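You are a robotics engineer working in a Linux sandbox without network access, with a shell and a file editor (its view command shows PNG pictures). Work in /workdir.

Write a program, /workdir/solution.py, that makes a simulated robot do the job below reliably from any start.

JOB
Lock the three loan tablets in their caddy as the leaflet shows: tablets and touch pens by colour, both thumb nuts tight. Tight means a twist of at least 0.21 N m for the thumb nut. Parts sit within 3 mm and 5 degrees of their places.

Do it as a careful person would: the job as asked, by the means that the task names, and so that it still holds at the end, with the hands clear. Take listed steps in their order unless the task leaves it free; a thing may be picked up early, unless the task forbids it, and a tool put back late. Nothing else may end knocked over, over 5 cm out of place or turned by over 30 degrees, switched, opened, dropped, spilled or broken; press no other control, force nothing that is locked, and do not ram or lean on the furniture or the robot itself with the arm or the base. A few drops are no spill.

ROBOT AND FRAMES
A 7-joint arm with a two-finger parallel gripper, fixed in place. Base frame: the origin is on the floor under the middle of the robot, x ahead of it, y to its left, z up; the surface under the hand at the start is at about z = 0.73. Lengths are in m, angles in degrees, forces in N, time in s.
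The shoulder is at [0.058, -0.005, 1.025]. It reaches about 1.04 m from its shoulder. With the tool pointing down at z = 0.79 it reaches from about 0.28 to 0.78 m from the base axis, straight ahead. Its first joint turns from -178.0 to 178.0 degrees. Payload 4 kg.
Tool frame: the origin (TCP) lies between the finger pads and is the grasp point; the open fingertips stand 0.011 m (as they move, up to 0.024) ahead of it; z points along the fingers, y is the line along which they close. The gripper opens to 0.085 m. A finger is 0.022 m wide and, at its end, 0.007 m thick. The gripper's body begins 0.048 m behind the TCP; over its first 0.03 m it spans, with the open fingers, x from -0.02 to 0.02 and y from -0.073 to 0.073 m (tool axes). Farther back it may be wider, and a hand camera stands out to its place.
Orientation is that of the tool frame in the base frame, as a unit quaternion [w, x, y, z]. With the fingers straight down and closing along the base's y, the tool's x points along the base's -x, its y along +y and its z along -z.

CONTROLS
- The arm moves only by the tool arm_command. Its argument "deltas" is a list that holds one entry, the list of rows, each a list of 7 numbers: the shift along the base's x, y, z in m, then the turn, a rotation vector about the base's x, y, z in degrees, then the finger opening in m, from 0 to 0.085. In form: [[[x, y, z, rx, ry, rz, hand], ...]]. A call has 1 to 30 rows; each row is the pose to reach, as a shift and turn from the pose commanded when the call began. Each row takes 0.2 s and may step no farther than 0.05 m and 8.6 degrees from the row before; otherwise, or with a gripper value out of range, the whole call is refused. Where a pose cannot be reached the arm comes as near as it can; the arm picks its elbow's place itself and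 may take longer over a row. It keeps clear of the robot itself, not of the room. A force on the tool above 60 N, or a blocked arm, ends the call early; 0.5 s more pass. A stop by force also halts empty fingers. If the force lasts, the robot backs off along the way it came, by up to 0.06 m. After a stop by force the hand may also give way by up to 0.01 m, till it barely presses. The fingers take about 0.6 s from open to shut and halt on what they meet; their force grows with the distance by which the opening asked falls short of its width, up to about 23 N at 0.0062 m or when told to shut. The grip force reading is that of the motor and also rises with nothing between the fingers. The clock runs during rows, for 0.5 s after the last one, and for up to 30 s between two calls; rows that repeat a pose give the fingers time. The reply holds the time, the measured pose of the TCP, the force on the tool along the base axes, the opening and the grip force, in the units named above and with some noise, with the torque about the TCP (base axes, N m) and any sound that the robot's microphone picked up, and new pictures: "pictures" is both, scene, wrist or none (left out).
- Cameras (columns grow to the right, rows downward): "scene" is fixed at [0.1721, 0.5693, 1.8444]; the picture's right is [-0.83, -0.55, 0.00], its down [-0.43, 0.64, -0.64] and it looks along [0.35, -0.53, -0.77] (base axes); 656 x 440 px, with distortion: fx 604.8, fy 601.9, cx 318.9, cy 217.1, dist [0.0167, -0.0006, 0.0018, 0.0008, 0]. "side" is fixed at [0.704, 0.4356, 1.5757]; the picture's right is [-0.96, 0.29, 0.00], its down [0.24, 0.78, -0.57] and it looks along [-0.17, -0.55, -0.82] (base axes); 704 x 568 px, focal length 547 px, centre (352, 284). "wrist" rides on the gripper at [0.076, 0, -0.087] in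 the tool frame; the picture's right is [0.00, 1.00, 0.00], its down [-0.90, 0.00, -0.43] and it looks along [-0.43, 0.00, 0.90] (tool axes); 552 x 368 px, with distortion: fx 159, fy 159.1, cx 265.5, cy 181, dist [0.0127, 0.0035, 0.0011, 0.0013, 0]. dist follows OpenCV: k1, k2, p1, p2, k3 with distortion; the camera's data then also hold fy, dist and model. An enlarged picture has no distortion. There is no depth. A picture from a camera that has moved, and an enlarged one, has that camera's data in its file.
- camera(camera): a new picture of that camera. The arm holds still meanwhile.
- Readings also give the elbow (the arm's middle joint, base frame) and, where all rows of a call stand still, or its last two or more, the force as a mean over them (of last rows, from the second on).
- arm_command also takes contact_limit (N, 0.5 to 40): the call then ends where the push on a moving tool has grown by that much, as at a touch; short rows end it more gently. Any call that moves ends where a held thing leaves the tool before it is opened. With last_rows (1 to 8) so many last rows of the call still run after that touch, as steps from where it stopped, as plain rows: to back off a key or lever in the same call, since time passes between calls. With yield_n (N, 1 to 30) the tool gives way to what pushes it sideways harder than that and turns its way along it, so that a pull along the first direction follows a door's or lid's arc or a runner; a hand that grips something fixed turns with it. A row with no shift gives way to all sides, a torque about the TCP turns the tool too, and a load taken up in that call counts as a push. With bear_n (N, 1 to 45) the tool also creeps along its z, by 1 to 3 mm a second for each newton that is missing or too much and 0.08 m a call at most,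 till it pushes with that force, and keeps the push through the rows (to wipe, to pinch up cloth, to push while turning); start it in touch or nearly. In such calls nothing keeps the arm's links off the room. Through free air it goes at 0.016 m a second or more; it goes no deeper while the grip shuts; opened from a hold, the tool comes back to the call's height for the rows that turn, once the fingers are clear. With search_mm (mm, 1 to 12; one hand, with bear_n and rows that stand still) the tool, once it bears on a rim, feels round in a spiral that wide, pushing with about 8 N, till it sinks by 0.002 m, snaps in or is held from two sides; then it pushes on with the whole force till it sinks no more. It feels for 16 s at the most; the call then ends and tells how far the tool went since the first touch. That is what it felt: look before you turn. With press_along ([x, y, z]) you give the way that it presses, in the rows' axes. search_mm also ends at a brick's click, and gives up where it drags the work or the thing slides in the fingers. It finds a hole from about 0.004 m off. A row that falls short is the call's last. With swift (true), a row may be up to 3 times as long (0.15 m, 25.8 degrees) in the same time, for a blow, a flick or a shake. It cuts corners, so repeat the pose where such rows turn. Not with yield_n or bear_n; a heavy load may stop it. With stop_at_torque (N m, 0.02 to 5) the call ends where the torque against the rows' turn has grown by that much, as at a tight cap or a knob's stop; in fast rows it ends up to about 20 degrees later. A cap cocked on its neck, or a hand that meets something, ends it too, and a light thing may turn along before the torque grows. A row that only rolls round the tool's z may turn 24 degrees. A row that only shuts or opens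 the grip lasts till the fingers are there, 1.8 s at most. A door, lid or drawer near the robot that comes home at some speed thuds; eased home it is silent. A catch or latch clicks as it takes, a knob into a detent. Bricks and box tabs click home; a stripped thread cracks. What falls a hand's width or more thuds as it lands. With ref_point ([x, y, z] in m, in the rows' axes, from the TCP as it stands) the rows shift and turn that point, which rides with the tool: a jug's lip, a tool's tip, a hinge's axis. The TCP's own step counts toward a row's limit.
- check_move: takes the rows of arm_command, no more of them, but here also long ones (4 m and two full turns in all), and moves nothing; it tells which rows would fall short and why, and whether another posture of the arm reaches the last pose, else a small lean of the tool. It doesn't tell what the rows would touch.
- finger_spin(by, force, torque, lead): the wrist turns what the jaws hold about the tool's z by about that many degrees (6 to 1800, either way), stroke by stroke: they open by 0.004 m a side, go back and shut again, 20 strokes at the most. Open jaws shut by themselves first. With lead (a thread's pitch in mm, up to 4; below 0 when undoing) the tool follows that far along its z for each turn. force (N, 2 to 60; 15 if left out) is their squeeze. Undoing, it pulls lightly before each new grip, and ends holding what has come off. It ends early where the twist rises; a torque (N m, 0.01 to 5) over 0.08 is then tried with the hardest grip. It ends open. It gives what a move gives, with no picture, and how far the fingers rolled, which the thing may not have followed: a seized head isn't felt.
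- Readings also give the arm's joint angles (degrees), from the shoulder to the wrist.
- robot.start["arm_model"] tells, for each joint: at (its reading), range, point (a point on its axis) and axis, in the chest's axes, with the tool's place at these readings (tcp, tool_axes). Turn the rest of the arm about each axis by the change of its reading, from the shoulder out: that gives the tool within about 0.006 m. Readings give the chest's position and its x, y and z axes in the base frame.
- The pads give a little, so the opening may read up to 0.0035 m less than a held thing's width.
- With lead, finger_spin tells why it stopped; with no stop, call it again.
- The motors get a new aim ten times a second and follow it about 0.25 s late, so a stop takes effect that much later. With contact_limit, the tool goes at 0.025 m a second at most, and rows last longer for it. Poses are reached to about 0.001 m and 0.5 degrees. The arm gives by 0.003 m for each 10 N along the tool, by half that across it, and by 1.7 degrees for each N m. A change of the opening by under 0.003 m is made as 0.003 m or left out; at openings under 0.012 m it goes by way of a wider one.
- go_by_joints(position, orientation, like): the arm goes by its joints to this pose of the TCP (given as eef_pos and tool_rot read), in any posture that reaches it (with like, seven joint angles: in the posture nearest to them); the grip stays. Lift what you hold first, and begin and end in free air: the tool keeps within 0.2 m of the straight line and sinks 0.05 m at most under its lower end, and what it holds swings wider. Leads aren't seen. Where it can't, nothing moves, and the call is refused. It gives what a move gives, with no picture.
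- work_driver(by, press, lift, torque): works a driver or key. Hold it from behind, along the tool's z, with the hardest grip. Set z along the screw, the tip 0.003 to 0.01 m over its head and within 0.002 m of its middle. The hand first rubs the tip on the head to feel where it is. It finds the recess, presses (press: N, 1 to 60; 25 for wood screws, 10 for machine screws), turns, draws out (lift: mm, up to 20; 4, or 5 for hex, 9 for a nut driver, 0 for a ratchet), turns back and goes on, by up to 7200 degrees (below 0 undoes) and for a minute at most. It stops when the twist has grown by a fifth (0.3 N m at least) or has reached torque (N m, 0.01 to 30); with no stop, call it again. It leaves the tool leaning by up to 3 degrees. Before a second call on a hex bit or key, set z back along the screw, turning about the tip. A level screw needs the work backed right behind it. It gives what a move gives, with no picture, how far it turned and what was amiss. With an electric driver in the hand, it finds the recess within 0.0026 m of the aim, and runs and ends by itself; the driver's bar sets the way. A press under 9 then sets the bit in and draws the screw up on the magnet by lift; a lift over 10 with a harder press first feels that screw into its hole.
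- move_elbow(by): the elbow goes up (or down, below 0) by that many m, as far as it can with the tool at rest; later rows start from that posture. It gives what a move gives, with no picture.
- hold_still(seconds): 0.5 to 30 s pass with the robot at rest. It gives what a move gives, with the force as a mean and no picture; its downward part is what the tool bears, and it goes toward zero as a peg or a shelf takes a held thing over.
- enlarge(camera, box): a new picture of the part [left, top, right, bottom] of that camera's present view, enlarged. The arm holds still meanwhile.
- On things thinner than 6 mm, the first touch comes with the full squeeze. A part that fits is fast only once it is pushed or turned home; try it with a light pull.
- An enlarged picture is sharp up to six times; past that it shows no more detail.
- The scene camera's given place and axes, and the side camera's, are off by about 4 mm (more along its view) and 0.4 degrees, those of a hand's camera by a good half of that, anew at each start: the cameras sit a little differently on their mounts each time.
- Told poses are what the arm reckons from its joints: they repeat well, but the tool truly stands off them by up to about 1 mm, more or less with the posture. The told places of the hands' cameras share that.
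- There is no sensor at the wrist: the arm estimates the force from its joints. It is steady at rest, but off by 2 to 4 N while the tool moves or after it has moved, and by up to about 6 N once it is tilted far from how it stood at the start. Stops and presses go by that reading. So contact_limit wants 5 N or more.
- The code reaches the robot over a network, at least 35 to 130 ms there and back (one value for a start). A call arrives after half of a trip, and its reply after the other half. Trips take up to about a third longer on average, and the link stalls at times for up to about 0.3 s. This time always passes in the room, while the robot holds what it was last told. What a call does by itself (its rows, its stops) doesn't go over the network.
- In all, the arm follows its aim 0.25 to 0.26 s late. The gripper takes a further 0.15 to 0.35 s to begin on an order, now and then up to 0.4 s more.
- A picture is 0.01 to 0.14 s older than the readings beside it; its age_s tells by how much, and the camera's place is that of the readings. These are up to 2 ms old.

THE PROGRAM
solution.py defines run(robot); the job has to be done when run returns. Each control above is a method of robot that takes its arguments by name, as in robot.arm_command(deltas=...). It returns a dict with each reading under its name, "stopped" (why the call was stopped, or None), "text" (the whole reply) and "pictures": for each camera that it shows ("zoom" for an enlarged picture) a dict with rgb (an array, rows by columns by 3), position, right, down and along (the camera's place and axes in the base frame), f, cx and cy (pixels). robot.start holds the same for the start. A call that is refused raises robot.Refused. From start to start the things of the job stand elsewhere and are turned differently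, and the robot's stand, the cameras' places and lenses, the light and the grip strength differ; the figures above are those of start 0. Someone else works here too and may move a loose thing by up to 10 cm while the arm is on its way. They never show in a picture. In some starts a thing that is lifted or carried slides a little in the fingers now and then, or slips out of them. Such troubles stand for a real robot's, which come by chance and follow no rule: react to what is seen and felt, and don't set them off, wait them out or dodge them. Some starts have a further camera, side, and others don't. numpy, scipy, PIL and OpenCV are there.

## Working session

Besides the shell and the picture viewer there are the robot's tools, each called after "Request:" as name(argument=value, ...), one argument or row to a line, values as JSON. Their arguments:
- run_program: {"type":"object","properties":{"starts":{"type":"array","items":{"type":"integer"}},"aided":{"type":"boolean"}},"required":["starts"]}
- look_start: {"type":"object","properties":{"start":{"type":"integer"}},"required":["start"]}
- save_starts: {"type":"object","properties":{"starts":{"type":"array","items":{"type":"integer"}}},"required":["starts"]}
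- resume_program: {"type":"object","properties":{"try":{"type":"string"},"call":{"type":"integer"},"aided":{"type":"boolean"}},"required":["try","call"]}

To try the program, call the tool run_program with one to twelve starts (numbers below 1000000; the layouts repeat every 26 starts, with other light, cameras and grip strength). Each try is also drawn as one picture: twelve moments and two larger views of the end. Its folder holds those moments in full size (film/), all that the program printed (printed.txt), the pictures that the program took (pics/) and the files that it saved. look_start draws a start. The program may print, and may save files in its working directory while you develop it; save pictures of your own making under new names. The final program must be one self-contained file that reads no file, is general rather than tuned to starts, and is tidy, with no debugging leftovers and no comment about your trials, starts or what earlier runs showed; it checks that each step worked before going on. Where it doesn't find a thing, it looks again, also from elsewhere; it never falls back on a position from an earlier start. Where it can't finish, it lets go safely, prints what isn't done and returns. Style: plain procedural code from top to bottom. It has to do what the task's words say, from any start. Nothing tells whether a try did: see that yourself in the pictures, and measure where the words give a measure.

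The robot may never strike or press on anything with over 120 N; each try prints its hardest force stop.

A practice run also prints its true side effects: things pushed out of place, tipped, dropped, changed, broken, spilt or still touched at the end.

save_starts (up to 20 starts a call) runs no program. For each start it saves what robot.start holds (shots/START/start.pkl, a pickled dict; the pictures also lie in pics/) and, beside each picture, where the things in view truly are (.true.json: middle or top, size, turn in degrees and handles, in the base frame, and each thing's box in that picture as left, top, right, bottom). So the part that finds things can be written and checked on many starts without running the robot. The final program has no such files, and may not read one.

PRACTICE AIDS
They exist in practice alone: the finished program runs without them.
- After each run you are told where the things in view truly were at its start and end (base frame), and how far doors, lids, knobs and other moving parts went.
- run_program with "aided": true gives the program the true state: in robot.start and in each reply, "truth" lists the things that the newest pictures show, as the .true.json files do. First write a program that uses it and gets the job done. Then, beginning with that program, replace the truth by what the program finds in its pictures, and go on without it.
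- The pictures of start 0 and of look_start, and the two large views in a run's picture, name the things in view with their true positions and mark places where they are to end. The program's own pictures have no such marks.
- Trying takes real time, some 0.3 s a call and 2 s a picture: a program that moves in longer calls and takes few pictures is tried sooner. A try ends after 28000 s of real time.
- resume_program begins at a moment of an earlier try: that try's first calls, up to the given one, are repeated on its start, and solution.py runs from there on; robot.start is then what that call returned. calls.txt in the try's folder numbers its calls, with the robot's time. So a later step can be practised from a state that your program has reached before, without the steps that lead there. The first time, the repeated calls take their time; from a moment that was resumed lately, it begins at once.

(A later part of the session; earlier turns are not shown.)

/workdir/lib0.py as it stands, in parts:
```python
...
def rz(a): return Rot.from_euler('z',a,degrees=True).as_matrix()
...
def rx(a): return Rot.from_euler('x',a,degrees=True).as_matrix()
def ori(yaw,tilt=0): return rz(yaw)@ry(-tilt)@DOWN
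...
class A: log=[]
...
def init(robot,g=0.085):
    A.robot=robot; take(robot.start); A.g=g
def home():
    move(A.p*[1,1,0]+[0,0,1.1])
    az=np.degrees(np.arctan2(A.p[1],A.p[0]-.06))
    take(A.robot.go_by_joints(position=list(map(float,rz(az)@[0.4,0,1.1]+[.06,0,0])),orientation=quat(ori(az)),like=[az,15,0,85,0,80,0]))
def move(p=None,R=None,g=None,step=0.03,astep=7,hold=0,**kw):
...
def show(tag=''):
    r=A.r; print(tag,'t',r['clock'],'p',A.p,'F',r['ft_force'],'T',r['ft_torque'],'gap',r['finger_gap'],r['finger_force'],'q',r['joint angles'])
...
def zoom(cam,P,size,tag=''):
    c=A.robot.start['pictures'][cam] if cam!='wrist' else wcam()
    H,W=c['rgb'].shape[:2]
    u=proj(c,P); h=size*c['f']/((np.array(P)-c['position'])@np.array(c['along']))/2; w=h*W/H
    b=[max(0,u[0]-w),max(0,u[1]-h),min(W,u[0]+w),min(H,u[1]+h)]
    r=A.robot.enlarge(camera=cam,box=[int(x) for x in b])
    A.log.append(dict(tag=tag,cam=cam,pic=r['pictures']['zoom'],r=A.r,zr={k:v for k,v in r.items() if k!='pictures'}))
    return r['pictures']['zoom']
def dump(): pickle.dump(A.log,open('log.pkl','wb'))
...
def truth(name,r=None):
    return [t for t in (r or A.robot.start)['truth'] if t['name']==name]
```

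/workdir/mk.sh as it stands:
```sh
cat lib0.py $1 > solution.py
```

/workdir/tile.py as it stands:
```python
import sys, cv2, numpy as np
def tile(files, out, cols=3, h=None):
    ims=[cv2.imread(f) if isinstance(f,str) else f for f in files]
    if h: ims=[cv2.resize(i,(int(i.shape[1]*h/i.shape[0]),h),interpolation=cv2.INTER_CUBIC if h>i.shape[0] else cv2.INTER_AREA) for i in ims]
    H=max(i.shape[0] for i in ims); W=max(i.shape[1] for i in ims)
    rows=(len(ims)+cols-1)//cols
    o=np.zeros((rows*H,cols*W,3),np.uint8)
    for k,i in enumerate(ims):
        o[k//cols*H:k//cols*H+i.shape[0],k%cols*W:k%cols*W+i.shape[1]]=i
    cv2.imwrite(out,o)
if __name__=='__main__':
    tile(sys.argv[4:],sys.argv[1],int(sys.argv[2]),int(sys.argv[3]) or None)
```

View /workdir/pics/t.png

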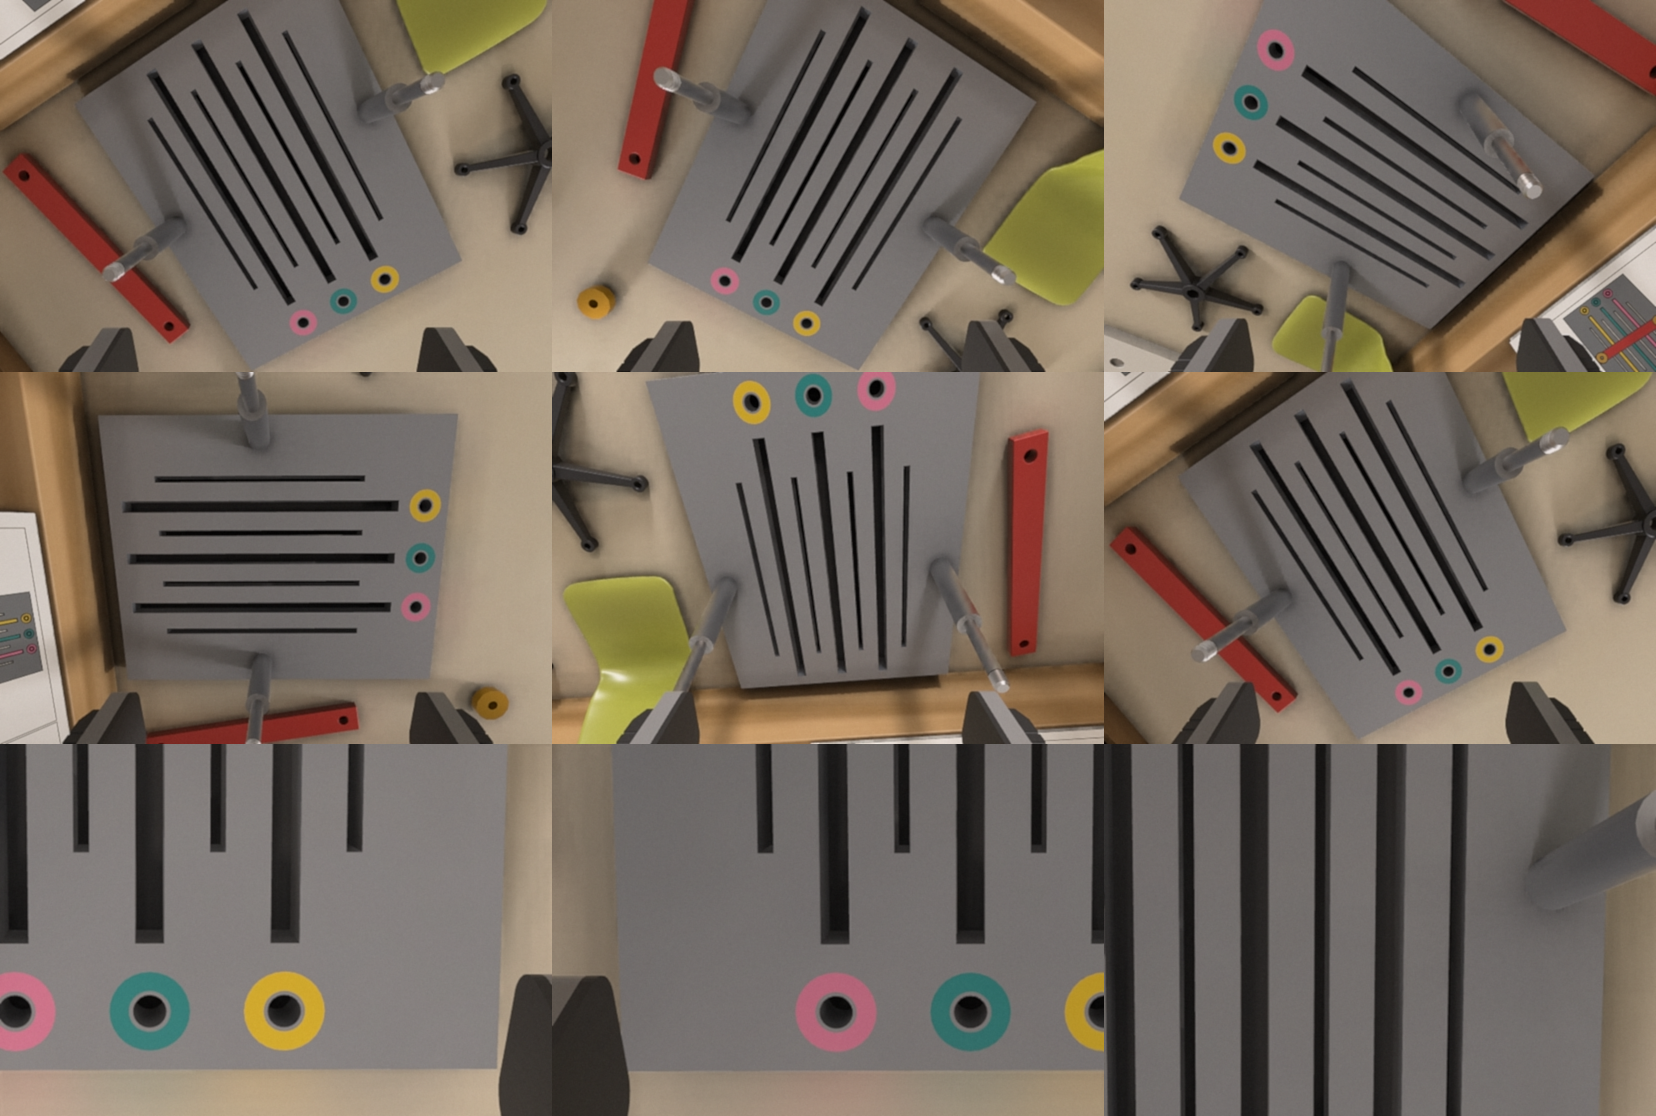

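```bash
cd /workdir && cat > geo1.py <<'EOF'
import pickle,numpy as np,cv2
from scipy.spatial.transform import Rotation as Rot
from scipy.ndimage import map_coordinates, gaussian_filter1d
from scipy.optimize import least_squares
from tile import tile
np.set_printoptions(precision=3,suppress=True,linewidth=160)
L=pickle.load(open('runs/005_start0/log.pkl','rb'))
N=np.array([[0,1,0],[-0.9026,0,-0.4305],[-0.4305,0,0.9026]]).T
def cam(l):
    c=l['pic']; C=np.array([c['right'],c['down'],c['along']]).T
    u,_,vt=np.linalg.svd(C); return np.array(c['position']),u@vt
def proj(l,P,he=np.zeros(6)):
    p,C=cam(l); p=p+C@he[:3]; C=C@Rot.from_rotvec(he[3:]).as_matrix()
    v=(P-p)@C; c=l['pic']
    return np.stack([c['cx']+c['f']*v[...,0]/v[...,2],c['cy']+c.get('fy',c['f'])*v[...,1]/v[...,2]],-1)
if __name__=='__main__':
    print({k:v for k,v in L[0]['pic'].items() if k!='rgb'})
    for l in L:
        p,C=cam(l); R=C@N.T; q=l['r']['tool_rot']; R2=Rot.from_quat([*q[1:],q[0]]).as_matrix()
        print(l['tag'],(p-R@[.076,0,-.087]-l['r']['eef_pos'])*1000,Rot.from_matrix(R@R2.T).as_rotvec(degrees=True))
    ims=[]
    for l in (L[0],L[6]):
        X,Y=np.meshgrid(np.arange(-.15,.15,.0005),np.arange(-.12,.12,.0005),indexing='ij')
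        uv=proj(l,np.stack([X+.627,Y-.327,X*0+.752],-1)).astype(np.float32)
        im=cv2.remap(l['pic']['rgb'],uv[...,0],uv[...,1],cv2.INTER_LINEAR)[:,:,::-1].copy()
        im[::40,::4]=(0,255,0); im[::4,::40]=(0,255,0); ims.append(im)
    tile(ims,'pics/t.png',2)
EOF
python3 geo1.py
```

```text
{'position': array([ 0.65 , -0.339,  1.09 ]), 'right': array([-0.496, -0.868, -0.   ]), 'down': array([-0.837,  0.479,  0.266]), 'along': array([-0.231,  0.132, -0.964]), 'f': 411.0, 'cx': 276.7, 'cy': 266.9, 'age_s': 0.086}
base [ 0.245  1.03  -0.038] [-0.06  -0.076 -0.111]
base [ 0.286  1.051 -0.475] [ 0.046 -0.059 -0.044]
base [ 0.292  0.673 -0.22 ] [ 0.004 -0.112  0.015]
base [ 0.69   0.553 -0.62 ] [ 0.085 -0.033 -0.069]
base [ 0.681  0.63  -0.313] [ 0.091 -0.004 -0.035]
base [ 0.101  0.501 -0.226] [-0.02  -0.031 -0.012]
base [ 0.814  1.065 -0.521] [-0.064  0.001  0.019]
base [ 1.006  0.936 -0.227] [-0.074 -0.079 -0.055]
base [ 0.716  0.725 -0.126] [0.016 0.008 0.026]
base [ 0.433  0.926 -0.661] [ 0.011 -0.048 -0.038]
base [ 0.535  0.651 -0.666] [-0.036 -0.106 -0.051]
basefine [ 0.418  0.677 -0.512] [ 0.074 -0.058  0.018]
basefine [ 0.518  0.679 -0.412] [ 0.074 -0.058  0.015]
basefine [ 0.512  0.679 -0.51 ] [ 0.074 -0.055  0.015]
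basefine [ 0.506  0.684 -0.508] [ 0.076 -0.052  0.015]
basefine [ 0.506  0.691 -0.508] [ 0.079 -0.052  0.012]
basefine [ 0.501  0.691 -0.506] [ 0.079 -0.049  0.012]
finger [ 0.296  0.687 -0.603] [ 0.079 -0.046  0.017]
finger [ 0.296  0.69  -0.603] [ 0.079 -0.046  0.015]
finger [ 0.296  0.591 -0.603] [ 0.079 -0.046  0.012]
finger [ 0.296  0.591 -0.603] [ 0.079 -0.046  0.012]
finger [ 0.296  0.597 -0.604] [ 0.082 -0.046  0.012]
rack [ 0.313  0.707 -0.353] [ 0.092 -0.109  0.07 ]
rack [ 0.444  0.456 -0.13 ] [ 0.077 -0.064 -0.037]
rack [ 0.989  1.08  -0.469] [-0.008  0.04   0.036]
pen [ 0.804  1.024 -0.156] [-0.044 -0.015 -0.012]
```

View /workdir/pics/t.png

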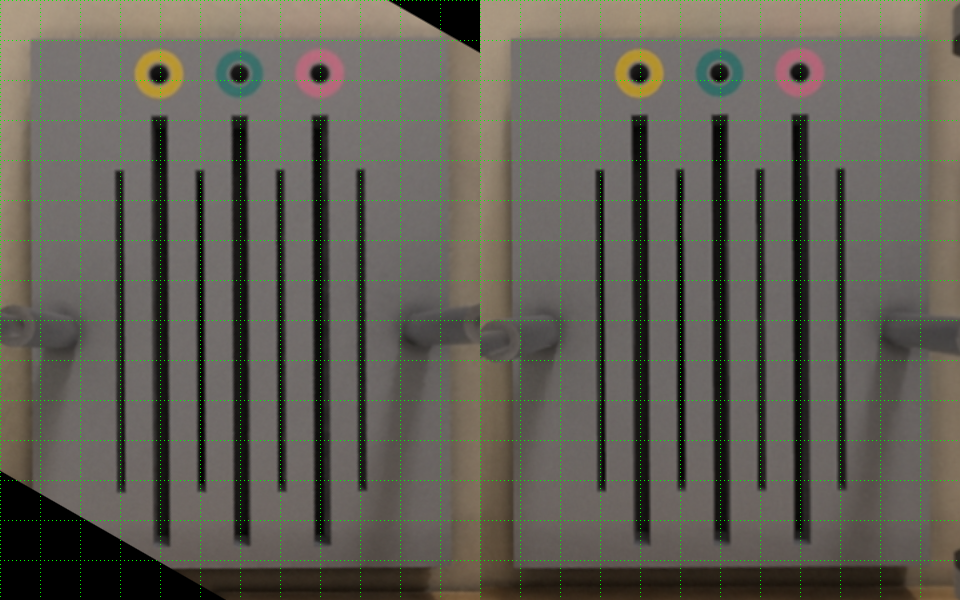

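```bash
cd /workdir && cat > geo2.py <<'EOF'
from geo1 import *
import sys
M=[];y=[]
for l in L:
    p,C=cam(l); R=C@N.T
    M.append(np.hstack([R,np.eye(3)])); y.append(p-l['r']['eef_pos'])
x=np.linalg.lstsq(np.vstack(M),np.hstack(y),rcond=None)[0]; print('mount,bias',x*1000,'res',((np.hstack(y)-np.vstack(M)@x)*1000).reshape(-1,3).std(0))
# geometry g: pitch, slot u, tl, tw, dl, dw, ring u, ring r, hole r
names='pitch su tl tw dl dw ru rr hr'.split()
g0=np.array([.04,.015,.2145,.0082,.161,.0046,-.114,.012,.005])
def model(g):
    pitch,su,tl,tw,dl,dw,ru,rr,hr=g; P=[];Nn=[];K=[]
    for k in range(-3,4):
        v=k*pitch/2; l,w=(tl,tw) if k%2==0 else (dl,dw)
        for s in (-1,1):
            for t in np.linspace(-.47,.47,30): P.append([su+t*l,v+s*w/2,0]); Nn.append([0,s,0]); K.append(0)
            for t in (-.15,0,.15): P.append([su+s*l/2,v+t*w,0]); Nn.append([s,0,0]); K.append(1)
    for k in (-1,0,1):
        for a in np.arange(0,6.28,.2):
            n=np.array([np.cos(a),np.sin(a),0]); P.append([ru,k*pitch,0]+rr*n); Nn.append(n); K.append(2)
            P.append([ru,k*pitch,0]+hr*n); Nn.append(n); K.append(3)
    return np.array(P),np.array(Nn,float),np.array(K)
def world(pose,P): return Rot.from_rotvec(pose[3:]).apply(P)+pose[:3]
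def measure(l,P,Nn,K,he,rng):
    im=l['pic']['rgb'].astype(np.float32); H,W=im.shape[:2]
    u=proj(l,P,he); T=np.cross(Nn,[0,0,1]); t=proj(l,P+T*1e-4,he)-u; n=np.stack([-t[:,1],t[:,0]],1); n/=np.linalg.norm(n,axis=1)[:,None]
    d=proj(l,P+Nn*1e-4,he)-u; n*=np.sign((n*d).sum(1))[:,None]; sc=np.abs((n*d).sum(1))/1e-4
    s=np.arange(-1,1.001,.025); off=s[None]*(rng*sc[:,None]+2)
    xy=u[:,None]+off[...,None]*n[:,None]
    gray=cv2.GaussianBlur(im.mean(2),(0,0),.8); chroma=cv2.GaussianBlur(im.max(2)-im.min(2),(0,0),.8)
    pr=np.where((K==2)[:,None],-map_coordinates(chroma,[xy[...,1],xy[...,0]],order=3),map_coordinates(gray,[xy[...,1],xy[...,0]],order=3))
    gr=np.gradient(pr,axis=1)/(off[:,1]-off[:,0])[:,None]; i=gr.argmax(1); r=np.arange(len(i))
    ok=(i>1)&(i<len(s)-2)&(gr[r,i]>6)&(u[:,0]>6)&(u[:,0]<W-7)&(u[:,1]>6)&(u[:,1]<H-7)
    i=i.clip(1,len(s)-2); a,b,c=gr[r,i-1],gr[r,i],gr[r,i+1]
    o=off[r,i]+(off[:,1]-off[:,0])*.5*(a-c)/np.minimum(a-2*b+c,-1e-6)
    return ok,u+o[:,None]*n,n,sc
if __name__=='__main__':
  V=[l for l in L if l['tag'].startswith('base')]
  x=np.r_[.6275,-.327,.752,0,0,0.004,np.zeros(6),g0]
  for rng in (.003,.002,.001,.0007):
    P,Nn,K=model(x[12:]); Rm=Rot.from_rotvec(x[3:6])
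    obs=[measure(l,world(x[:6],P),Rm.apply(Nn),K,x[6:12],rng) for l in V]
    def res(x,sep=False):
        P=world(x[:6],model(x[12:])[0])
        r=[(((proj(l,P,x[6:12])-q)*n).sum(1)/sc*1000)[ok] for l,(ok,q,n,sc) in zip(V,obs)]
        return r if sep else np.concatenate(r)
    x=least_squares(res,x,loss='cauchy',f_scale=.2,x_scale=1e-3).x
    print(x[:3]*1000,np.degrees(x[3:6]),'he',x[6:9]*1000,np.degrees(x[9:12]),dict(zip(names,np.round(x[12:]*1000,2).tolist())))
  print([round(float(np.median(np.abs(r))),3) for r in res(x,True)])
  P=model(x[12:])[0]
  for l,(ok,q,n,sc) in zip(V,obs):
    f=lambda d:(((proj(l,world(x[:6]+np.r_[d[:3],0,0,d[3]],P),x[6:12])-q)*n).sum(1)/sc*1000)[ok]
    s=least_squares(f,np.zeros(4),loss='cauchy',f_scale=.2,x_scale=1e-3)
    print(l['tag'],s.x[:3]*1000,np.degrees(s.x[3:]),np.median(np.abs(s.fun)).round(3),ok.sum())
  np.save('x005.npy',x)
EOF
python3 geo2.py
```

```text
mount,bias [ 75.732   0.022 -87.129   0.638   0.734  -0.493] res [0.141 0.093 0.166]
[ 614.174 -326.648  755.113] [0.069 0.07  0.592] he [-0.733  0.789 -4.898] [-0.135  0.129 -0.258] {'pitch': 40.41, 'su': 27.85, 'tl': 216.15, 'tw': 8.04, 'dl': 161.66, 'dw': 4.09, 'ru': -101.35, 'rr': 11.92, 'hr': 4.61}
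[ 554.882 -327.22   755.188] [0.073 0.067 0.561] he [-0.683  0.806 -4.764] [-0.128  0.114 -0.229] {'pitch': 40.39, 'su': 87.14, 'tl': 216.07, 'tw': 8.04, 'dl': 161.59, 'dw': 4.09, 'ru': -42.01, 'rr': 11.93, 'hr': 4.63}
[ 495.054 -327.81   755.258] [0.072 0.066 0.563] he [-0.685  0.801 -4.756] [-0.128  0.115 -0.231] {'pitch': 40.39, 'su': 146.98, 'tl': 216.07, 'tw': 8.04, 'dl': 161.58, 'dw': 4.09, 'ru': 17.83, 'rr': 11.93, 'hr': 4.63}
[ 499.61  -327.781  755.253] [0.071 0.066 0.57 ] he [-0.69   0.796 -4.755] [-0.129  0.117 -0.238] {'pitch': 40.39, 'su': 142.42, 'tl': 216.09, 'tw': 8.04, 'dl': 161.58, 'dw': 4.09, 'ru': 13.27, 'rr': 11.93, 'hr': 4.63}
[0.111, 0.087, 0.101, 0.173, 0.055, 0.117, 0.089, 0.142, 0.166, 0.112, 0.118, 0.236, 0.229, 0.253, 0.187, 0.268, 0.182]
base [0.035 0.033 0.193] [0.022] 0.077 653
base [0.124 0.109 0.369] [-0.016] 0.071 648
base [0.18  0.163 0.116] [-0.048] 0.074 654
base [-0.102  0.049 -0.634] [-0.016] 0.079 654
base [-0.126 -0.119 -0.151] [0.018] 0.053 652
base [-0.124  0.007  0.054] [-0.034] 0.067 654
base [-0.046  0.006 -0.343] [0.017] 0.082 654
base [0.186 0.043 0.027] [0.033] 0.081 632
base [ 0.055 -0.197  0.233] [0.023] 0.077 632
base [-0.306 -0.109 -0.409] [0.009] 0.091 650
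base [ 0.162 -0.095  0.029] [0.005] 0.086 653
basefine [-0.393 -0.167 -0.192] [-0.027] 0.182 256
basefine [-0.439  0.029 -0.074] [-0.024] 0.192 238
basefine [-3407700.268   -34097.237      710.944] [-17.01] 0.182 195
basefine [-612224.678   -6069.85       64.97 ] [-8.904] 0.171 195
basefine [-0.307 -0.255 -0.365] [0.016] 0.169 141
basefine [-0.321 -0.232 -0.472] [0.015] 0.164 132
```

```bash
cd /workdir && python3 - <<'EOF'
import pickle
from tile import tile
L=pickle.load(open('runs/005_start0/log.pkl','rb'))
tile([l['pic']['rgb'][:,:,::-1] for l in L[17:]],'pics/t.png',3)
EOF
```

```text
(no output)
```

View /workdir/pics/t.png

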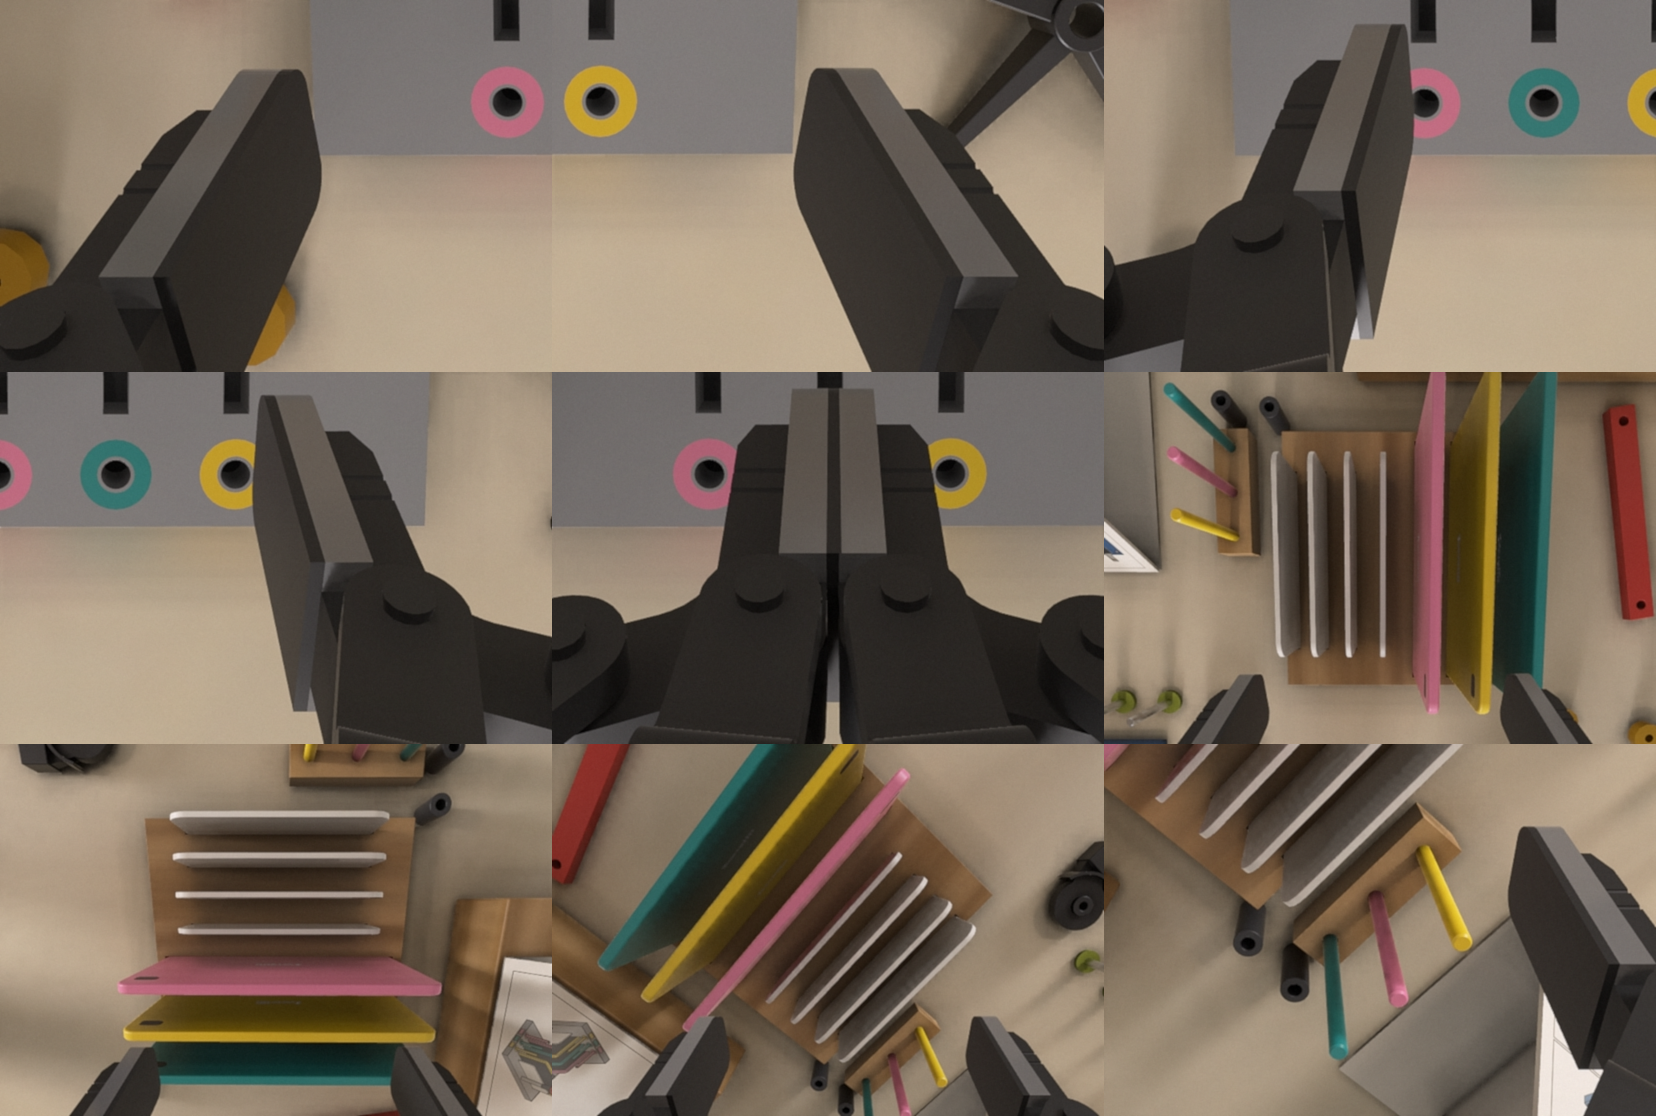

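```bash
cd /workdir && cat >> lib0.py <<'EOF'
def goto(p,R=None,g=None,n=2,**kw):
    R=A.R if R is None else R
    move(p,R,g,hold=2,**kw)
    for i in range(n):
        e=np.linalg.norm(A.p-p)*1000; a=Rot.from_matrix(R@A.R.T).magnitude()*57.3
        if e<.15 and a<.15: break
        print('   corr',(p-A.p)*1000,round(a,2))
        move(p,R,hold=2)
def tshow(*names):
    r=A.robot.camera(camera='side')
    for n in names: print('   ',n,[(t['centre'],t['yaw'],t['tilt']) for t in truth(n,r)])
EOF
cat > e1.py <<'EOF'
def run(robot):
    init(robot); home()
    S=np.array([.6414,-.3271,0]); BY=.57
    off=-.035
    R=ori(0,15)
    goto(np.array([.605+off,.161,.95]),R,.016); show('above')
    goto(np.array([.605+off,.161,.822])); show('down')
    zoom('wrist',A.p,.1)
    move(g=0); show('shut')
    zoom('wrist',A.p,.1)
    move(A.p+[0,0,.03],step=.01); show('lift')
    move(A.p+[0,0,.17]); show('lift')
    zoom('wrist',A.p+[0,0,-.05],.2)
    P=S+rz(BY)@[off,-.0606,0]
    R=ori(BY,15)
    goto(P+[0,0,1.02],R); goto(P+[0,0,.849],R); show('over')
    zoom('wrist',A.p+[0,0,-.05],.2); zoom('side',A.p+[0,0,-.05],.2)
    r=move(P+[0,0,.815],step=.005,contact_limit=6); show('ins'); print(r['text'])
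    zoom('side',A.p+[0,0,-.05],.2)
    tshow('divider','caddy base')
    move(g=.016,hold=2); show('open')
    move(A.p+[0,0,.15]); tshow('divider','caddy base')
    goto(np.array([.605+off,.080,.97]),ori(0,15),.012); show('above')
    move(np.array([.605+off,.080,.87]))
    move(np.array([.605+off,.080,.822]),step=.005,contact_limit=5); show('touch')
    zoom('side',A.p,.2); zoom('wrist',A.p,.15)
    tshow('divider','loan tablet')
    move(A.p+[0,0,.1])
    dump()
EOF
sh mk.sh e1.py
```

```text
(no output)
```

Request:
run_program(
  starts=[0],
  aided=true,
)

```text
start 0: the program ran to its end; ended at 52 s after 37 calls; force stops 0; side effects: none; picture: runs/006_start0/film.png
truly, at the start (base frame, m): caddy base middle [0.627, -0.327, 0.815], turned -90.0 degrees; loan tablet middle [0.605, -0.017, 0.803], turned -90.0 degrees; loan tablet middle [0.605, 0.015, 0.803], turned -90.0 degrees; loan tablet middle [0.605, 0.048, 0.803], turned -90.0 degrees; divider middle [0.605, 0.08, 0.776], turned -90.0 degrees; divider middle [0.605, 0.107, 0.776], turned -90.0 degrees; divider middle [0.605, 0.134, 0.776], turned -90.0 degrees; divider middle [0.605, 0.161, 0.776], turned -90.0 degrees; touch pen middle [0.63, 0.22, 0.789], turned -90.0 degrees; touch pen middle [0.67, 0.22, 0.789], turned -90.0 degrees; touch pen middle [0.71, 0.22, 0.789], turned -90.0 degrees; lock bar middle [0.652, -0.162, 0.736], turned 9.0 degrees; spacer sleeve middle [0.744, 0.222, 0.748], turned 137.0 degrees; spacer sleeve middle [0.739, 0.18, 0.748], turned -32.0 degrees; thumb nut middle [0.429, -0.193, 0.737], turned 105.0 degrees; thumb nut middle [0.445, -0.104, 0.737], turned -85.0 degrees
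truly, at the end (base frame, m): caddy base middle [0.627, -0.327, 0.815], turned -90.0 degrees; loan tablet middle [0.605, -0.017, 0.803], turned -90.0 degrees; loan tablet middle [0.605, 0.015, 0.803], turned -90.0 degrees; loan tablet middle [0.605, 0.048, 0.803], turned -90.0 degrees; divider middle [0.605, 0.08, 0.776], turned -90.0 degrees; divider middle [0.605, 0.107, 0.776], turned -90.0 degrees; divider middle [0.605, 0.134, 0.776], turned -90.0 degrees; divider middle [0.639, -0.387, 0.788], turned -90.0 degrees; touch pen middle [0.63, 0.22, 0.789], turned -90.0 degrees; touch pen middle [0.67, 0.22, 0.789], turned -90.0 degrees; touch pen middle [0.71, 0.22, 0.789], turned -90.0 degrees; lock bar middle [0.652, -0.162, 0.736], turned 9.0 degrees; spacer sleeve middle [0.744, 0.222, 0.748], turned 137.0 degrees; spacer sleeve middle [0.739, 0.18, 0.748], turned -32.0 degrees; thumb nut middle [0.429, -0.193, 0.737], turned 105.0 degrees; thumb nut middle [0.445, -0.104, 0.737], turned -85.0 degrees
4, -28.4]
   corr [ 0.5046 -0.0452  0.1   ] 0.62
   corr [-0.5954 -0.4452 -0.1   ] 0.3
   corr [ 0.0046 -0.0452 -0.1   ] 0.17
   corr [-0.0954 -0.3452 -0.1   ] 0.33
over t 35.8 p [ 0.6069 -0.388   0.8486] F [-0.8, 0.7, -0.8] T [-0.07, 0.07, 0.02] gap 0.004 19.7 q [-46.2, 52.1, -13.4, 65.2, 1.2, 51.9, 38.9]
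STOP stopped in row 4: the force on the tool changed by as much as was asked; the commanded pose now lies on the row's line, as far along as the tool got
ins t 37.3 p [ 0.6075 -0.3883  0.8424] F [-0.7, 1.4, 1.0] T [-0.16, 0.16, -0.02] gap 0.004 19.4 q [-46.2, 52.6, -13.4, 65.4, 1.2, 51.3, 39.0]
clock: 37.3
eef_pos: [0.6075, -0.3883, 0.8424]
tool_rot: [-0.002, 0.991, 0.004, 0.13]
ft_force: [-0.7, 1.4, 1.0]
ft_torque: [-0.16, 0.16, -0.02]
finger_gap: 0.004
finger_force: 19.4
joint angles: [-46.2, 52.6, -13.4, 65.4, 1.2, 51.3, 39.0]
elbow: [0.2869, -0.244, 1.2819]
joints allow a turn about the tool's z of: [250.0, -160.0]
chest position: [-0.0, -0.0, 1.0248]
chest axes: [[1.0, 0.0, 0.0], [0.0, 1.0, 0.0], [0.0, 0.0, 1.0]]
stopped in row 4: the force on the tool changed by as much as was asked; the commanded pose now lies on the row's line, as far along as the tool got
    divider [([0.605, 0.08, 0.776], -90.0, 0), ([0.605, 0.107, 0.776], -90.0, 0), ([0.605, 0.134, 0.776], -90.0, 0), ([0.641, -0.387, 0.792], -89.0, 5)]
    caddy base [([0.627, -0.327, 0.815], -90.0, 0)]
open t 39.0 p [ 0.6071 -0.3885  0.8424] F [-0.6, 1.6, 1.4] T [-0.16, 0.1, 0.07] gap 0.016 0.1 q [-46.2, 52.6, -13.4, 65.4, 1.2, 51.3, 39.0]
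    divider [([0.605, 0.08, 0.776], -90.0, 0), ([0.605, 0.107, 0.776], -90.0, 0), ([0.605, 0.134, 0.776], -90.0, 0), ([0.639, -0.387, 0.788], -90.0, 8)]
    caddy base [([0.627, -0.327, 0.815], -90.0, 0)]
   corr [-0.4  0.7  0.3] 0.13
   corr [0.2 0.  0.3] 0.13
above t 47.5 p [0.5698 0.08   0.9696] F [0.9, -0.2, 1.0] T [0.12, 0.38, 0.06] gap 0.012 0.0 q [2.6, 22.8, -11.0, 95.2, 10.1, 48.1, -18.0]
STOP stopped in row 5: the force on the tool changed by as much as was asked; the commanded pose now lies on the row's line, as far along as the tool got
touch t 50.4 p [0.5702 0.0798 0.8553] F [-0.3, -0.5, 2.2] T [0.21, 0.24, -0.01] gap 0.012 0.0 q [4.5, 32.3, -8.7, 104.5, 15.6, 29.6, -23.9]
    divider [([0.605, 0.08, 0.776], -90.0, 0), ([0.605, 0.107, 0.776], -90.0, 0), ([0.605, 0.134, 0.776], -90.0, 0), ([0.639, -0.387, 0.788], -90.0, 8)]
    loan tablet [([0.605, -0.017, 0.803], -90.0, 0), ([0.605, 0.015, 0.803], -90.0, 0), ([0.605, 0.048, 0.803], -90.0, 0)]
```

```bash
cd /workdir && head -16 runs/006_start0/printed.txt | cut -c1-190; cat > tl.py <<'EOF'
import pickle,sys,glob
from tile import tile
d=sorted(glob.glob('runs/%03d_*'%int(sys.argv[1])))[0]
L=pickle.load(open(d+'/log.pkl','rb'))
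sel=eval('L['+sys.argv[2]+']') if len(sys.argv)>2 else L
tile([l['pic']['rgb'][:,:,::-1] for l in sel],'pics/t.png',int(sys.argv[3]) if len(sys.argv)>3 else 3,int(sys.argv[4]) if len(sys.argv)>4 else 320)
EOF
python3 tl.py 6
```

```text
   corr [ 0.4 -0.4  0.6] 0.31
   corr [ 0.5 -0.3  0.4] 0.31
above t 15.3 p [0.5702 0.1604 0.9506] F [-0.5, 1.2, 0.8] T [-0.05, 0.0, 0.01] gap 0.016 0.0 q [9.2, 27.3, -16.1, 92.4, 17.0, 48.7, -32.2]
   corr [ 0.3 -0.3  0.3] 0.0
   corr [-0.5  0.4  0.2] 0.0
down t 19.6 p [0.5699 0.1613 0.8229] F [-1.3, 0.1, 0.7] T [0.03, -0.03, 0.05] gap 0.016 0.1 q [13.8, 37.8, -9.6, 101.5, 22.6, 29.0, -39.0]
shut t 20.8 p [0.5699 0.1611 0.8228] F [-1.4, -0.2, 0.9] T [0.0, -0.02, 0.02] gap 0.004 19.7 q [13.9, 37.8, -9.5, 101.5, 22.6, 29.0, -39.1]
lift t 22.3 p [0.57   0.1613 0.8526] F [-1.1, 0.1, -0.9] T [0.07, -0.01, 0.01] gap 0.004 19.2 q [12.6, 35.0, -11.3, 100.0, 21.0, 33.4, -37.1]
lift t 24.1 p [0.57   0.1613 1.0224] F [-0.3, 1.2, -1.1] T [-0.17, 0.15, -0.02] gap 0.004 19.6 q [9.5, 23.4, -15.8, 84.1, 13.5, 60.4, -28.4]
   corr [ 0.5046 -0.0452  0.1   ] 0.62
   corr [-0.5954 -0.4452 -0.1   ] 0.3
   corr [ 0.0046 -0.0452 -0.1   ] 0.17
   corr [-0.0954 -0.3452 -0.1   ] 0.33
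over t 35.8 p [ 0.6069 -0.388   0.8486] F [-0.8, 0.7, -0.8] T [-0.07, 0.07, 0.02] gap 0.004 19.7 q [-46.2, 52.1, -13.4, 65.2, 1.2, 51.9, 38.9]
STOP stopped in row 4: the force on the tool changed by as much as was asked; the commanded pose now lies on the row's line, as far along as the tool got
ins t 37.3 p [ 0.6075 -0.3883  0.8424] F [-0.7, 1.4, 1.0] T [-0.16, 0.16, -0.02] gap 0.004 19.4 q [-46.2, 52.6, -13.4, 65.4, 1.2, 51.3, 39.0]
```

View /workdir/pics/t.png

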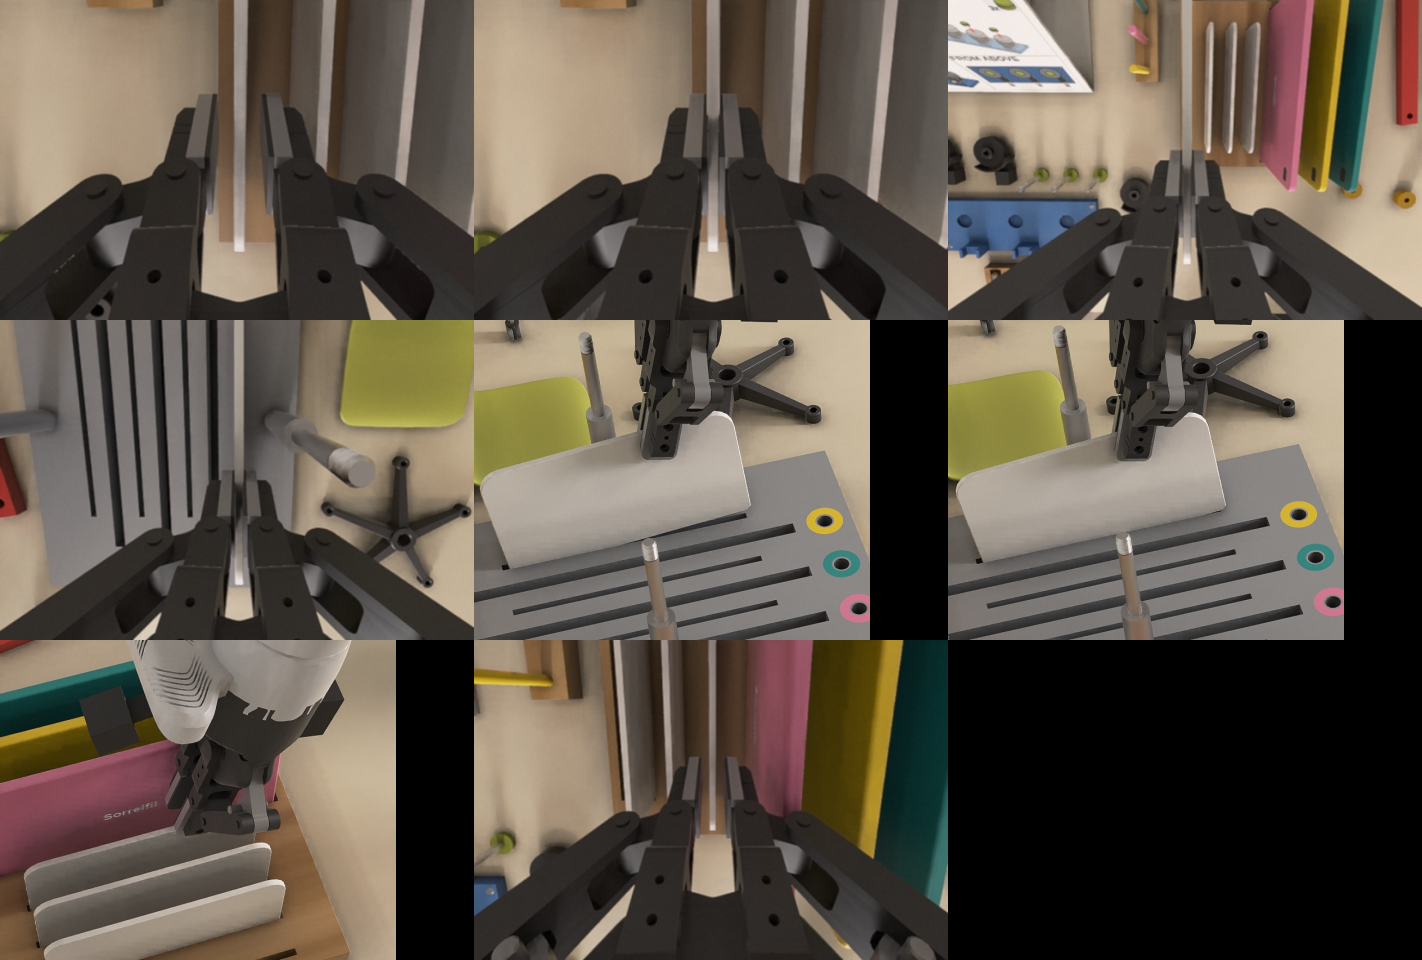

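```bash
cd /workdir && cat >> lib0.py <<'EOF'
def tv(*names,near=None,cam='side'):
    r=A.robot.camera(camera=cam)
    near=A.p if near is None else near
    for n in names:
        ts=sorted(truth(n,r),key=lambda t:np.linalg.norm(np.array(t['centre'])-near))[:1]
        print('     ',n,[(t['centre'],t['yaw'],t['tilt']) for t in ts])
def show(tag=''):
    r=A.r; print(tag,r['clock'],A.p,'F',r['ft_force'],'T',r['ft_torque'],'gap',r['finger_gap'],r['finger_force'])
EOF
sed -i "s/print('   corr'.*/pass/" lib0.py
cat > e1.py <<'EOF'
def run(robot):
    init(robot); home()
    for y,off,z in ((.161,-.035,.822),(.134,-.015,.812)):
        R=ori(0,15)
        move(np.array([.605+off,y,.95]),R,.016)
        goto(np.array([.605+off,y,z]),R)
        move(g=0); show('shut'); tv('divider')
        move(A.p+[0,0,.03],step=.005); show('lift'); tv('divider')
        for i in range(3):
            robot.hold_still(seconds=3); tv('divider')
        move(A.p+[0,0,.17]); tv('divider')
        move([.45,y,.84]);  tv('divider')
        move(A.p+[0,0,-.03],step=.005,contact_limit=6)
        move(g=.03); move(A.p+[0,0,.15]); 
    # leaning grip
    al=14
    R=rx(-al)@ori(0,0); print(R[:,2])
    tip=np.array([.605,.080,.819-.009])
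    P=tip-R[:,2]*.0235
    move(P+[0,0,.1],R,.012)
    goto(P+[0,0,.04],R)
    move(P,step=.005,contact_limit=5); show('touch'); tv('divider',near=[.605,.08,.776]); tv('loan tablet')
    zoom('wrist',A.p,.15)
    move(g=0); show('shut'); tv('divider',near=[.605,.08,.776]); tv('loan tablet')
    zoom('wrist',A.p,.15)
    for i in range(6):
        move(A.p+[0,0,.004]); show('up'); tv('divider',near=[.605,.08,.79]); tv('loan tablet')
    zoom('wrist',A.p,.15)
    move(A.p+[0,.02,.1]); tv('divider'); tv('loan tablet')
    dump()
EOF
sh mk.sh e1.py
```

```text
(no output)
```

Request:
run_program(
  starts=[0],
  aided=true,
)

```text
start 0: the program ran to its end; ended at 86 s after 78 calls; force stops 0; side effects: caddy divider0 is still touched; picture: runs/007_start0/film.png
truly, at the start (base frame, m): caddy base middle [0.627, -0.327, 0.815], turned -90.0 degrees; loan tablet middle [0.605, -0.017, 0.803], turned -90.0 degrees; loan tablet middle [0.605, 0.015, 0.803], turned -90.0 degrees; loan tablet middle [0.605, 0.048, 0.803], turned -90.0 degrees; divider middle [0.605, 0.08, 0.776], turned -90.0 degrees; divider middle [0.605, 0.107, 0.776], turned -90.0 degrees; divider middle [0.605, 0.134, 0.776], turned -90.0 degrees; divider middle [0.605, 0.161, 0.776], turned -90.0 degrees; touch pen middle [0.63, 0.22, 0.789], turned -90.0 degrees; touch pen middle [0.67, 0.22, 0.789], turned -90.0 degrees; touch pen middle [0.71, 0.22, 0.789], turned -90.0 degrees; lock bar middle [0.652, -0.162, 0.736], turned 9.0 degrees; spacer sleeve middle [0.744, 0.222, 0.748], turned 137.0 degrees; spacer sleeve middle [0.739, 0.18, 0.748], turned -32.0 degrees; thumb nut middle [0.429, -0.193, 0.737], turned 105.0 degrees; thumb nut middle [0.445, -0.104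, 0.737], turned -85.0 degrees
truly, at the end (base frame, m): caddy base middle [0.627, -0.327, 0.815], turned -90.0 degrees; loan tablet middle [0.605, -0.017, 0.803], turned -90.0 degrees; loan tablet middle [0.605, 0.015, 0.803], turned -90.0 degrees; loan tablet middle [0.605, 0.048, 0.803], turned -90.0 degrees; divider middle [0.605, 0.091, 0.901], turned -90.0 degrees; divider middle [0.605, 0.107, 0.776], turned -90.0 degrees; divider middle [0.438, 0.133, 0.79], turned -88.0 degrees; divider middle [0.448, 0.193, 0.757], turned 104.0 degrees; touch pen middle [0.63, 0.22, 0.789], turned -90.0 degrees; touch pen middle [0.67, 0.22, 0.789], turned -90.0 degrees; touch pen middle [0.71, 0.22, 0.789], turned -90.0 degrees; lock bar middle [0.652, -0.162, 0.736], turned 9.0 degrees; spacer sleeve middle [0.744, 0.222, 0.748], turned 137.0 degrees; spacer sleeve middle [0.739, 0.18, 0.748], turned -32.0 degrees; thumb nut middle [0.429, -0.193, 0.737], turned 105.0 degrees; thumb nut middle [0.445, -0.104, 0.737], turned -85.0 degrees

STOP stopped in row 2: the force on the tool changed by as much as was asked; the commanded pose now lies on the row's line, as far along as the tool got
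shut 46.6 [0.5892 0.1336 0.8116] F [-1.1, 0.4, 1.2] T [0.06, 0.02, -0.07] gap 0.004 19.0
      divider [([0.604, 0.134, 0.776], -90.0, 0)]
lift 48.6 [0.5897 0.1333 0.8418] F [-0.8, 0.2, -0.7] T [0.03, 0.07, 0.02] gap 0.004 19.1
      divider [([0.604, 0.134, 0.807], -90.0, 0)]
      divider [([0.604, 0.134, 0.807], -90.0, 0)]
      divider [([0.604, 0.134, 0.807], -90.0, 0)]
      divider [([0.604, 0.134, 0.807], -90.0, 0)]
      divider [([0.605, 0.134, 0.977], -90.0, 0)]
      divider [([0.465, 0.134, 0.804], -90.0, 0)]
STOP stopped in row 3: the force on the tool changed by as much as was asked; the commanded pose now lies on the row's line, as far along as the tool got
[ 0.     -0.2419 -0.9703]
touch 76.4 [0.6054 0.0849 0.8328] F [-0.3, 1.4, 1.2] T [-0.05, -0.02, 0.06] gap 0.012 0.0
      divider [([0.605, 0.08, 0.776], -90.0, 0)]
      loan tablet [([0.605, 0.048, 0.803], -90.0, 0)]
shut 77.8 [0.6052 0.0859 0.8334] F [0.0, 3.1, 0.5] T [0.23, 0.06, 0.01] gap 0.0056 21.3
      divider [([0.605, 0.081, 0.777], -90.0, 1)]
      loan tablet [([0.605, 0.048, 0.803], -90.0, 0)]
up 78.9 [0.6054 0.0854 0.8363] F [1.2, 3.5, -1.6] T [0.23, 0.07, 0.1] gap 0.0056 21.4
      divider [([0.605, 0.08, 0.78], -90.0, 1)]
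      loan tablet [([0.605, 0.048, 0.803], -90.0, 0)]
up 79.8 [0.6052 0.0852 0.8412] F [0.4, 2.6, -1.4] T [0.17, 0.09, 0.04] gap 0.0056 21.0
      divider [([0.605, 0.08, 0.784], -90.0, 1)]
      loan tablet [([0.605, 0.048, 0.803], -90.0, 0)]
up 80.8 [0.6053 0.0861 0.8454] F [-0.3, 2.3, -2.3] T [0.16, 0.06, -0.05] gap 0.0056 21.8
      divider [([0.605, 0.081, 0.788], -90.0, 1)]
      loan tablet [([0.605, 0.048, 0.803], -90.0, 0)]
up 81.7 [0.6049 0.085  0.8498] F [-0.6, 3.4, -1.9] T [0.11, 0.09, 0.09] gap 0.0056 20.7
      divider [([0.605, 0.08, 0.793], -90.0, 1)]
      loan tablet [([0.605, 0.048, 0.803], -90.0, 0)]
up 82.8 [0.605  0.086  0.8528] F [-1.0, 2.4, -2.7] T [0.38, -0.02, 0.14] gap 0.0056 20.7
      divider [([0.605, 0.081, 0.796], -90.0, 1)]
      loan tablet [([0.605, 0.048, 0.803], -90.0, 0)]
up 84.0 [0.6058 0.0848 0.8569] F [-1.1, -0.1, -1.2] T [0.17, -0.09, 0.21] gap 0.004 19.5
      divider [([0.606, 0.071, 0.801], -90.0, 14)]
      loan tablet [([0.605, 0.048, 0.803], -90.0, 0)]
      divider [([0.604, 0.091, 0.9], -90.0, 14)]
      loan tablet [([0.605, 0.048, 0.803], -90.0, 0)]
```

```bash
cd /workdir && cut -c1-150 runs/007_start0/printed.txt | head -34; python3 tl.py 7
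```

```text
shut 18.0 [0.5703 0.1611 0.8223] F [-1.4, 0.6, 1.6] T [-0.07, -0.06, 0.0] gap 0.004 20.2
      divider [([0.605, 0.161, 0.776], -90.0, 0)]
lift 20.1 [0.5696 0.1616 0.8525] F [-0.7, 0.3, -0.5] T [0.08, 0.03, 0.01] gap 0.004 19.8
      divider [([0.604, 0.162, 0.807], -90.0, 0)]
      divider [([0.604, 0.162, 0.806], -90.0, 0)]
      divider [([0.604, 0.162, 0.806], -90.0, 0)]
      divider [([0.604, 0.162, 0.806], -90.0, 0)]
      divider [([0.604, 0.161, 0.976], -90.0, 0)]
      divider [([0.489, 0.162, 0.801], -90.0, 4)]
STOP stopped in row 2: the force on the tool changed by as much as was asked; the commanded pose now lies on the row's line, as far along as the tool 
shut 46.6 [0.5892 0.1336 0.8116] F [-1.1, 0.4, 1.2] T [0.06, 0.02, -0.07] gap 0.004 19.0
      divider [([0.604, 0.134, 0.776], -90.0, 0)]
lift 48.6 [0.5897 0.1333 0.8418] F [-0.8, 0.2, -0.7] T [0.03, 0.07, 0.02] gap 0.004 19.1
      divider [([0.604, 0.134, 0.807], -90.0, 0)]
      divider [([0.604, 0.134, 0.807], -90.0, 0)]
      divider [([0.604, 0.134, 0.807], -90.0, 0)]
      divider [([0.604, 0.134, 0.807], -90.0, 0)]
      divider [([0.605, 0.134, 0.977], -90.0, 0)]
      divider [([0.465, 0.134, 0.804], -90.0, 0)]
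STOP stopped in row 3: the force on the tool changed by as much as was asked; the commanded pose now lies on the row's line, as far along as the tool 
[ 0.     -0.2419 -0.9703]
touch 76.4 [0.6054 0.0849 0.8328] F [-0.3, 1.4, 1.2] T [-0.05, -0.02, 0.06] gap 0.012 0.0
      divider [([0.605, 0.08, 0.776], -90.0, 0)]
      loan tablet [([0.605, 0.048, 0.803], -90.0, 0)]
shut 77.8 [0.6052 0.0859 0.8334] F [0.0, 3.1, 0.5] T [0.23, 0.06, 0.01] gap 0.0056 21.3
      divider [([0.605, 0.081, 0.777], -90.0, 1)]
      loan tablet [([0.605, 0.048, 0.803], -90.0, 0)]
up 78.9 [0.6054 0.0854 0.8363] F [1.2, 3.5, -1.6] T [0.23, 0.07, 0.1] gap 0.0056 21.4
      divider [([0.605, 0.08, 0.78], -90.0, 1)]
      loan tablet [([0.605, 0.048, 0.803], -90.0, 0)]
up 79.8 [0.6052 0.0852 0.8412] F [0.4, 2.6, -1.4] T [0.17, 0.09, 0.04] gap 0.0056 21.0
      divider [([0.605, 0.08, 0.784], -90.0, 1)]
      loan tablet [([0.605, 0.048, 0.803], -90.0, 0)]
up 80.8 [0.6053 0.0861 0.8454] F [-0.3, 2.3, -2.3] T [0.16, 0.06, -0.05] gap 0.0056 21.8
```

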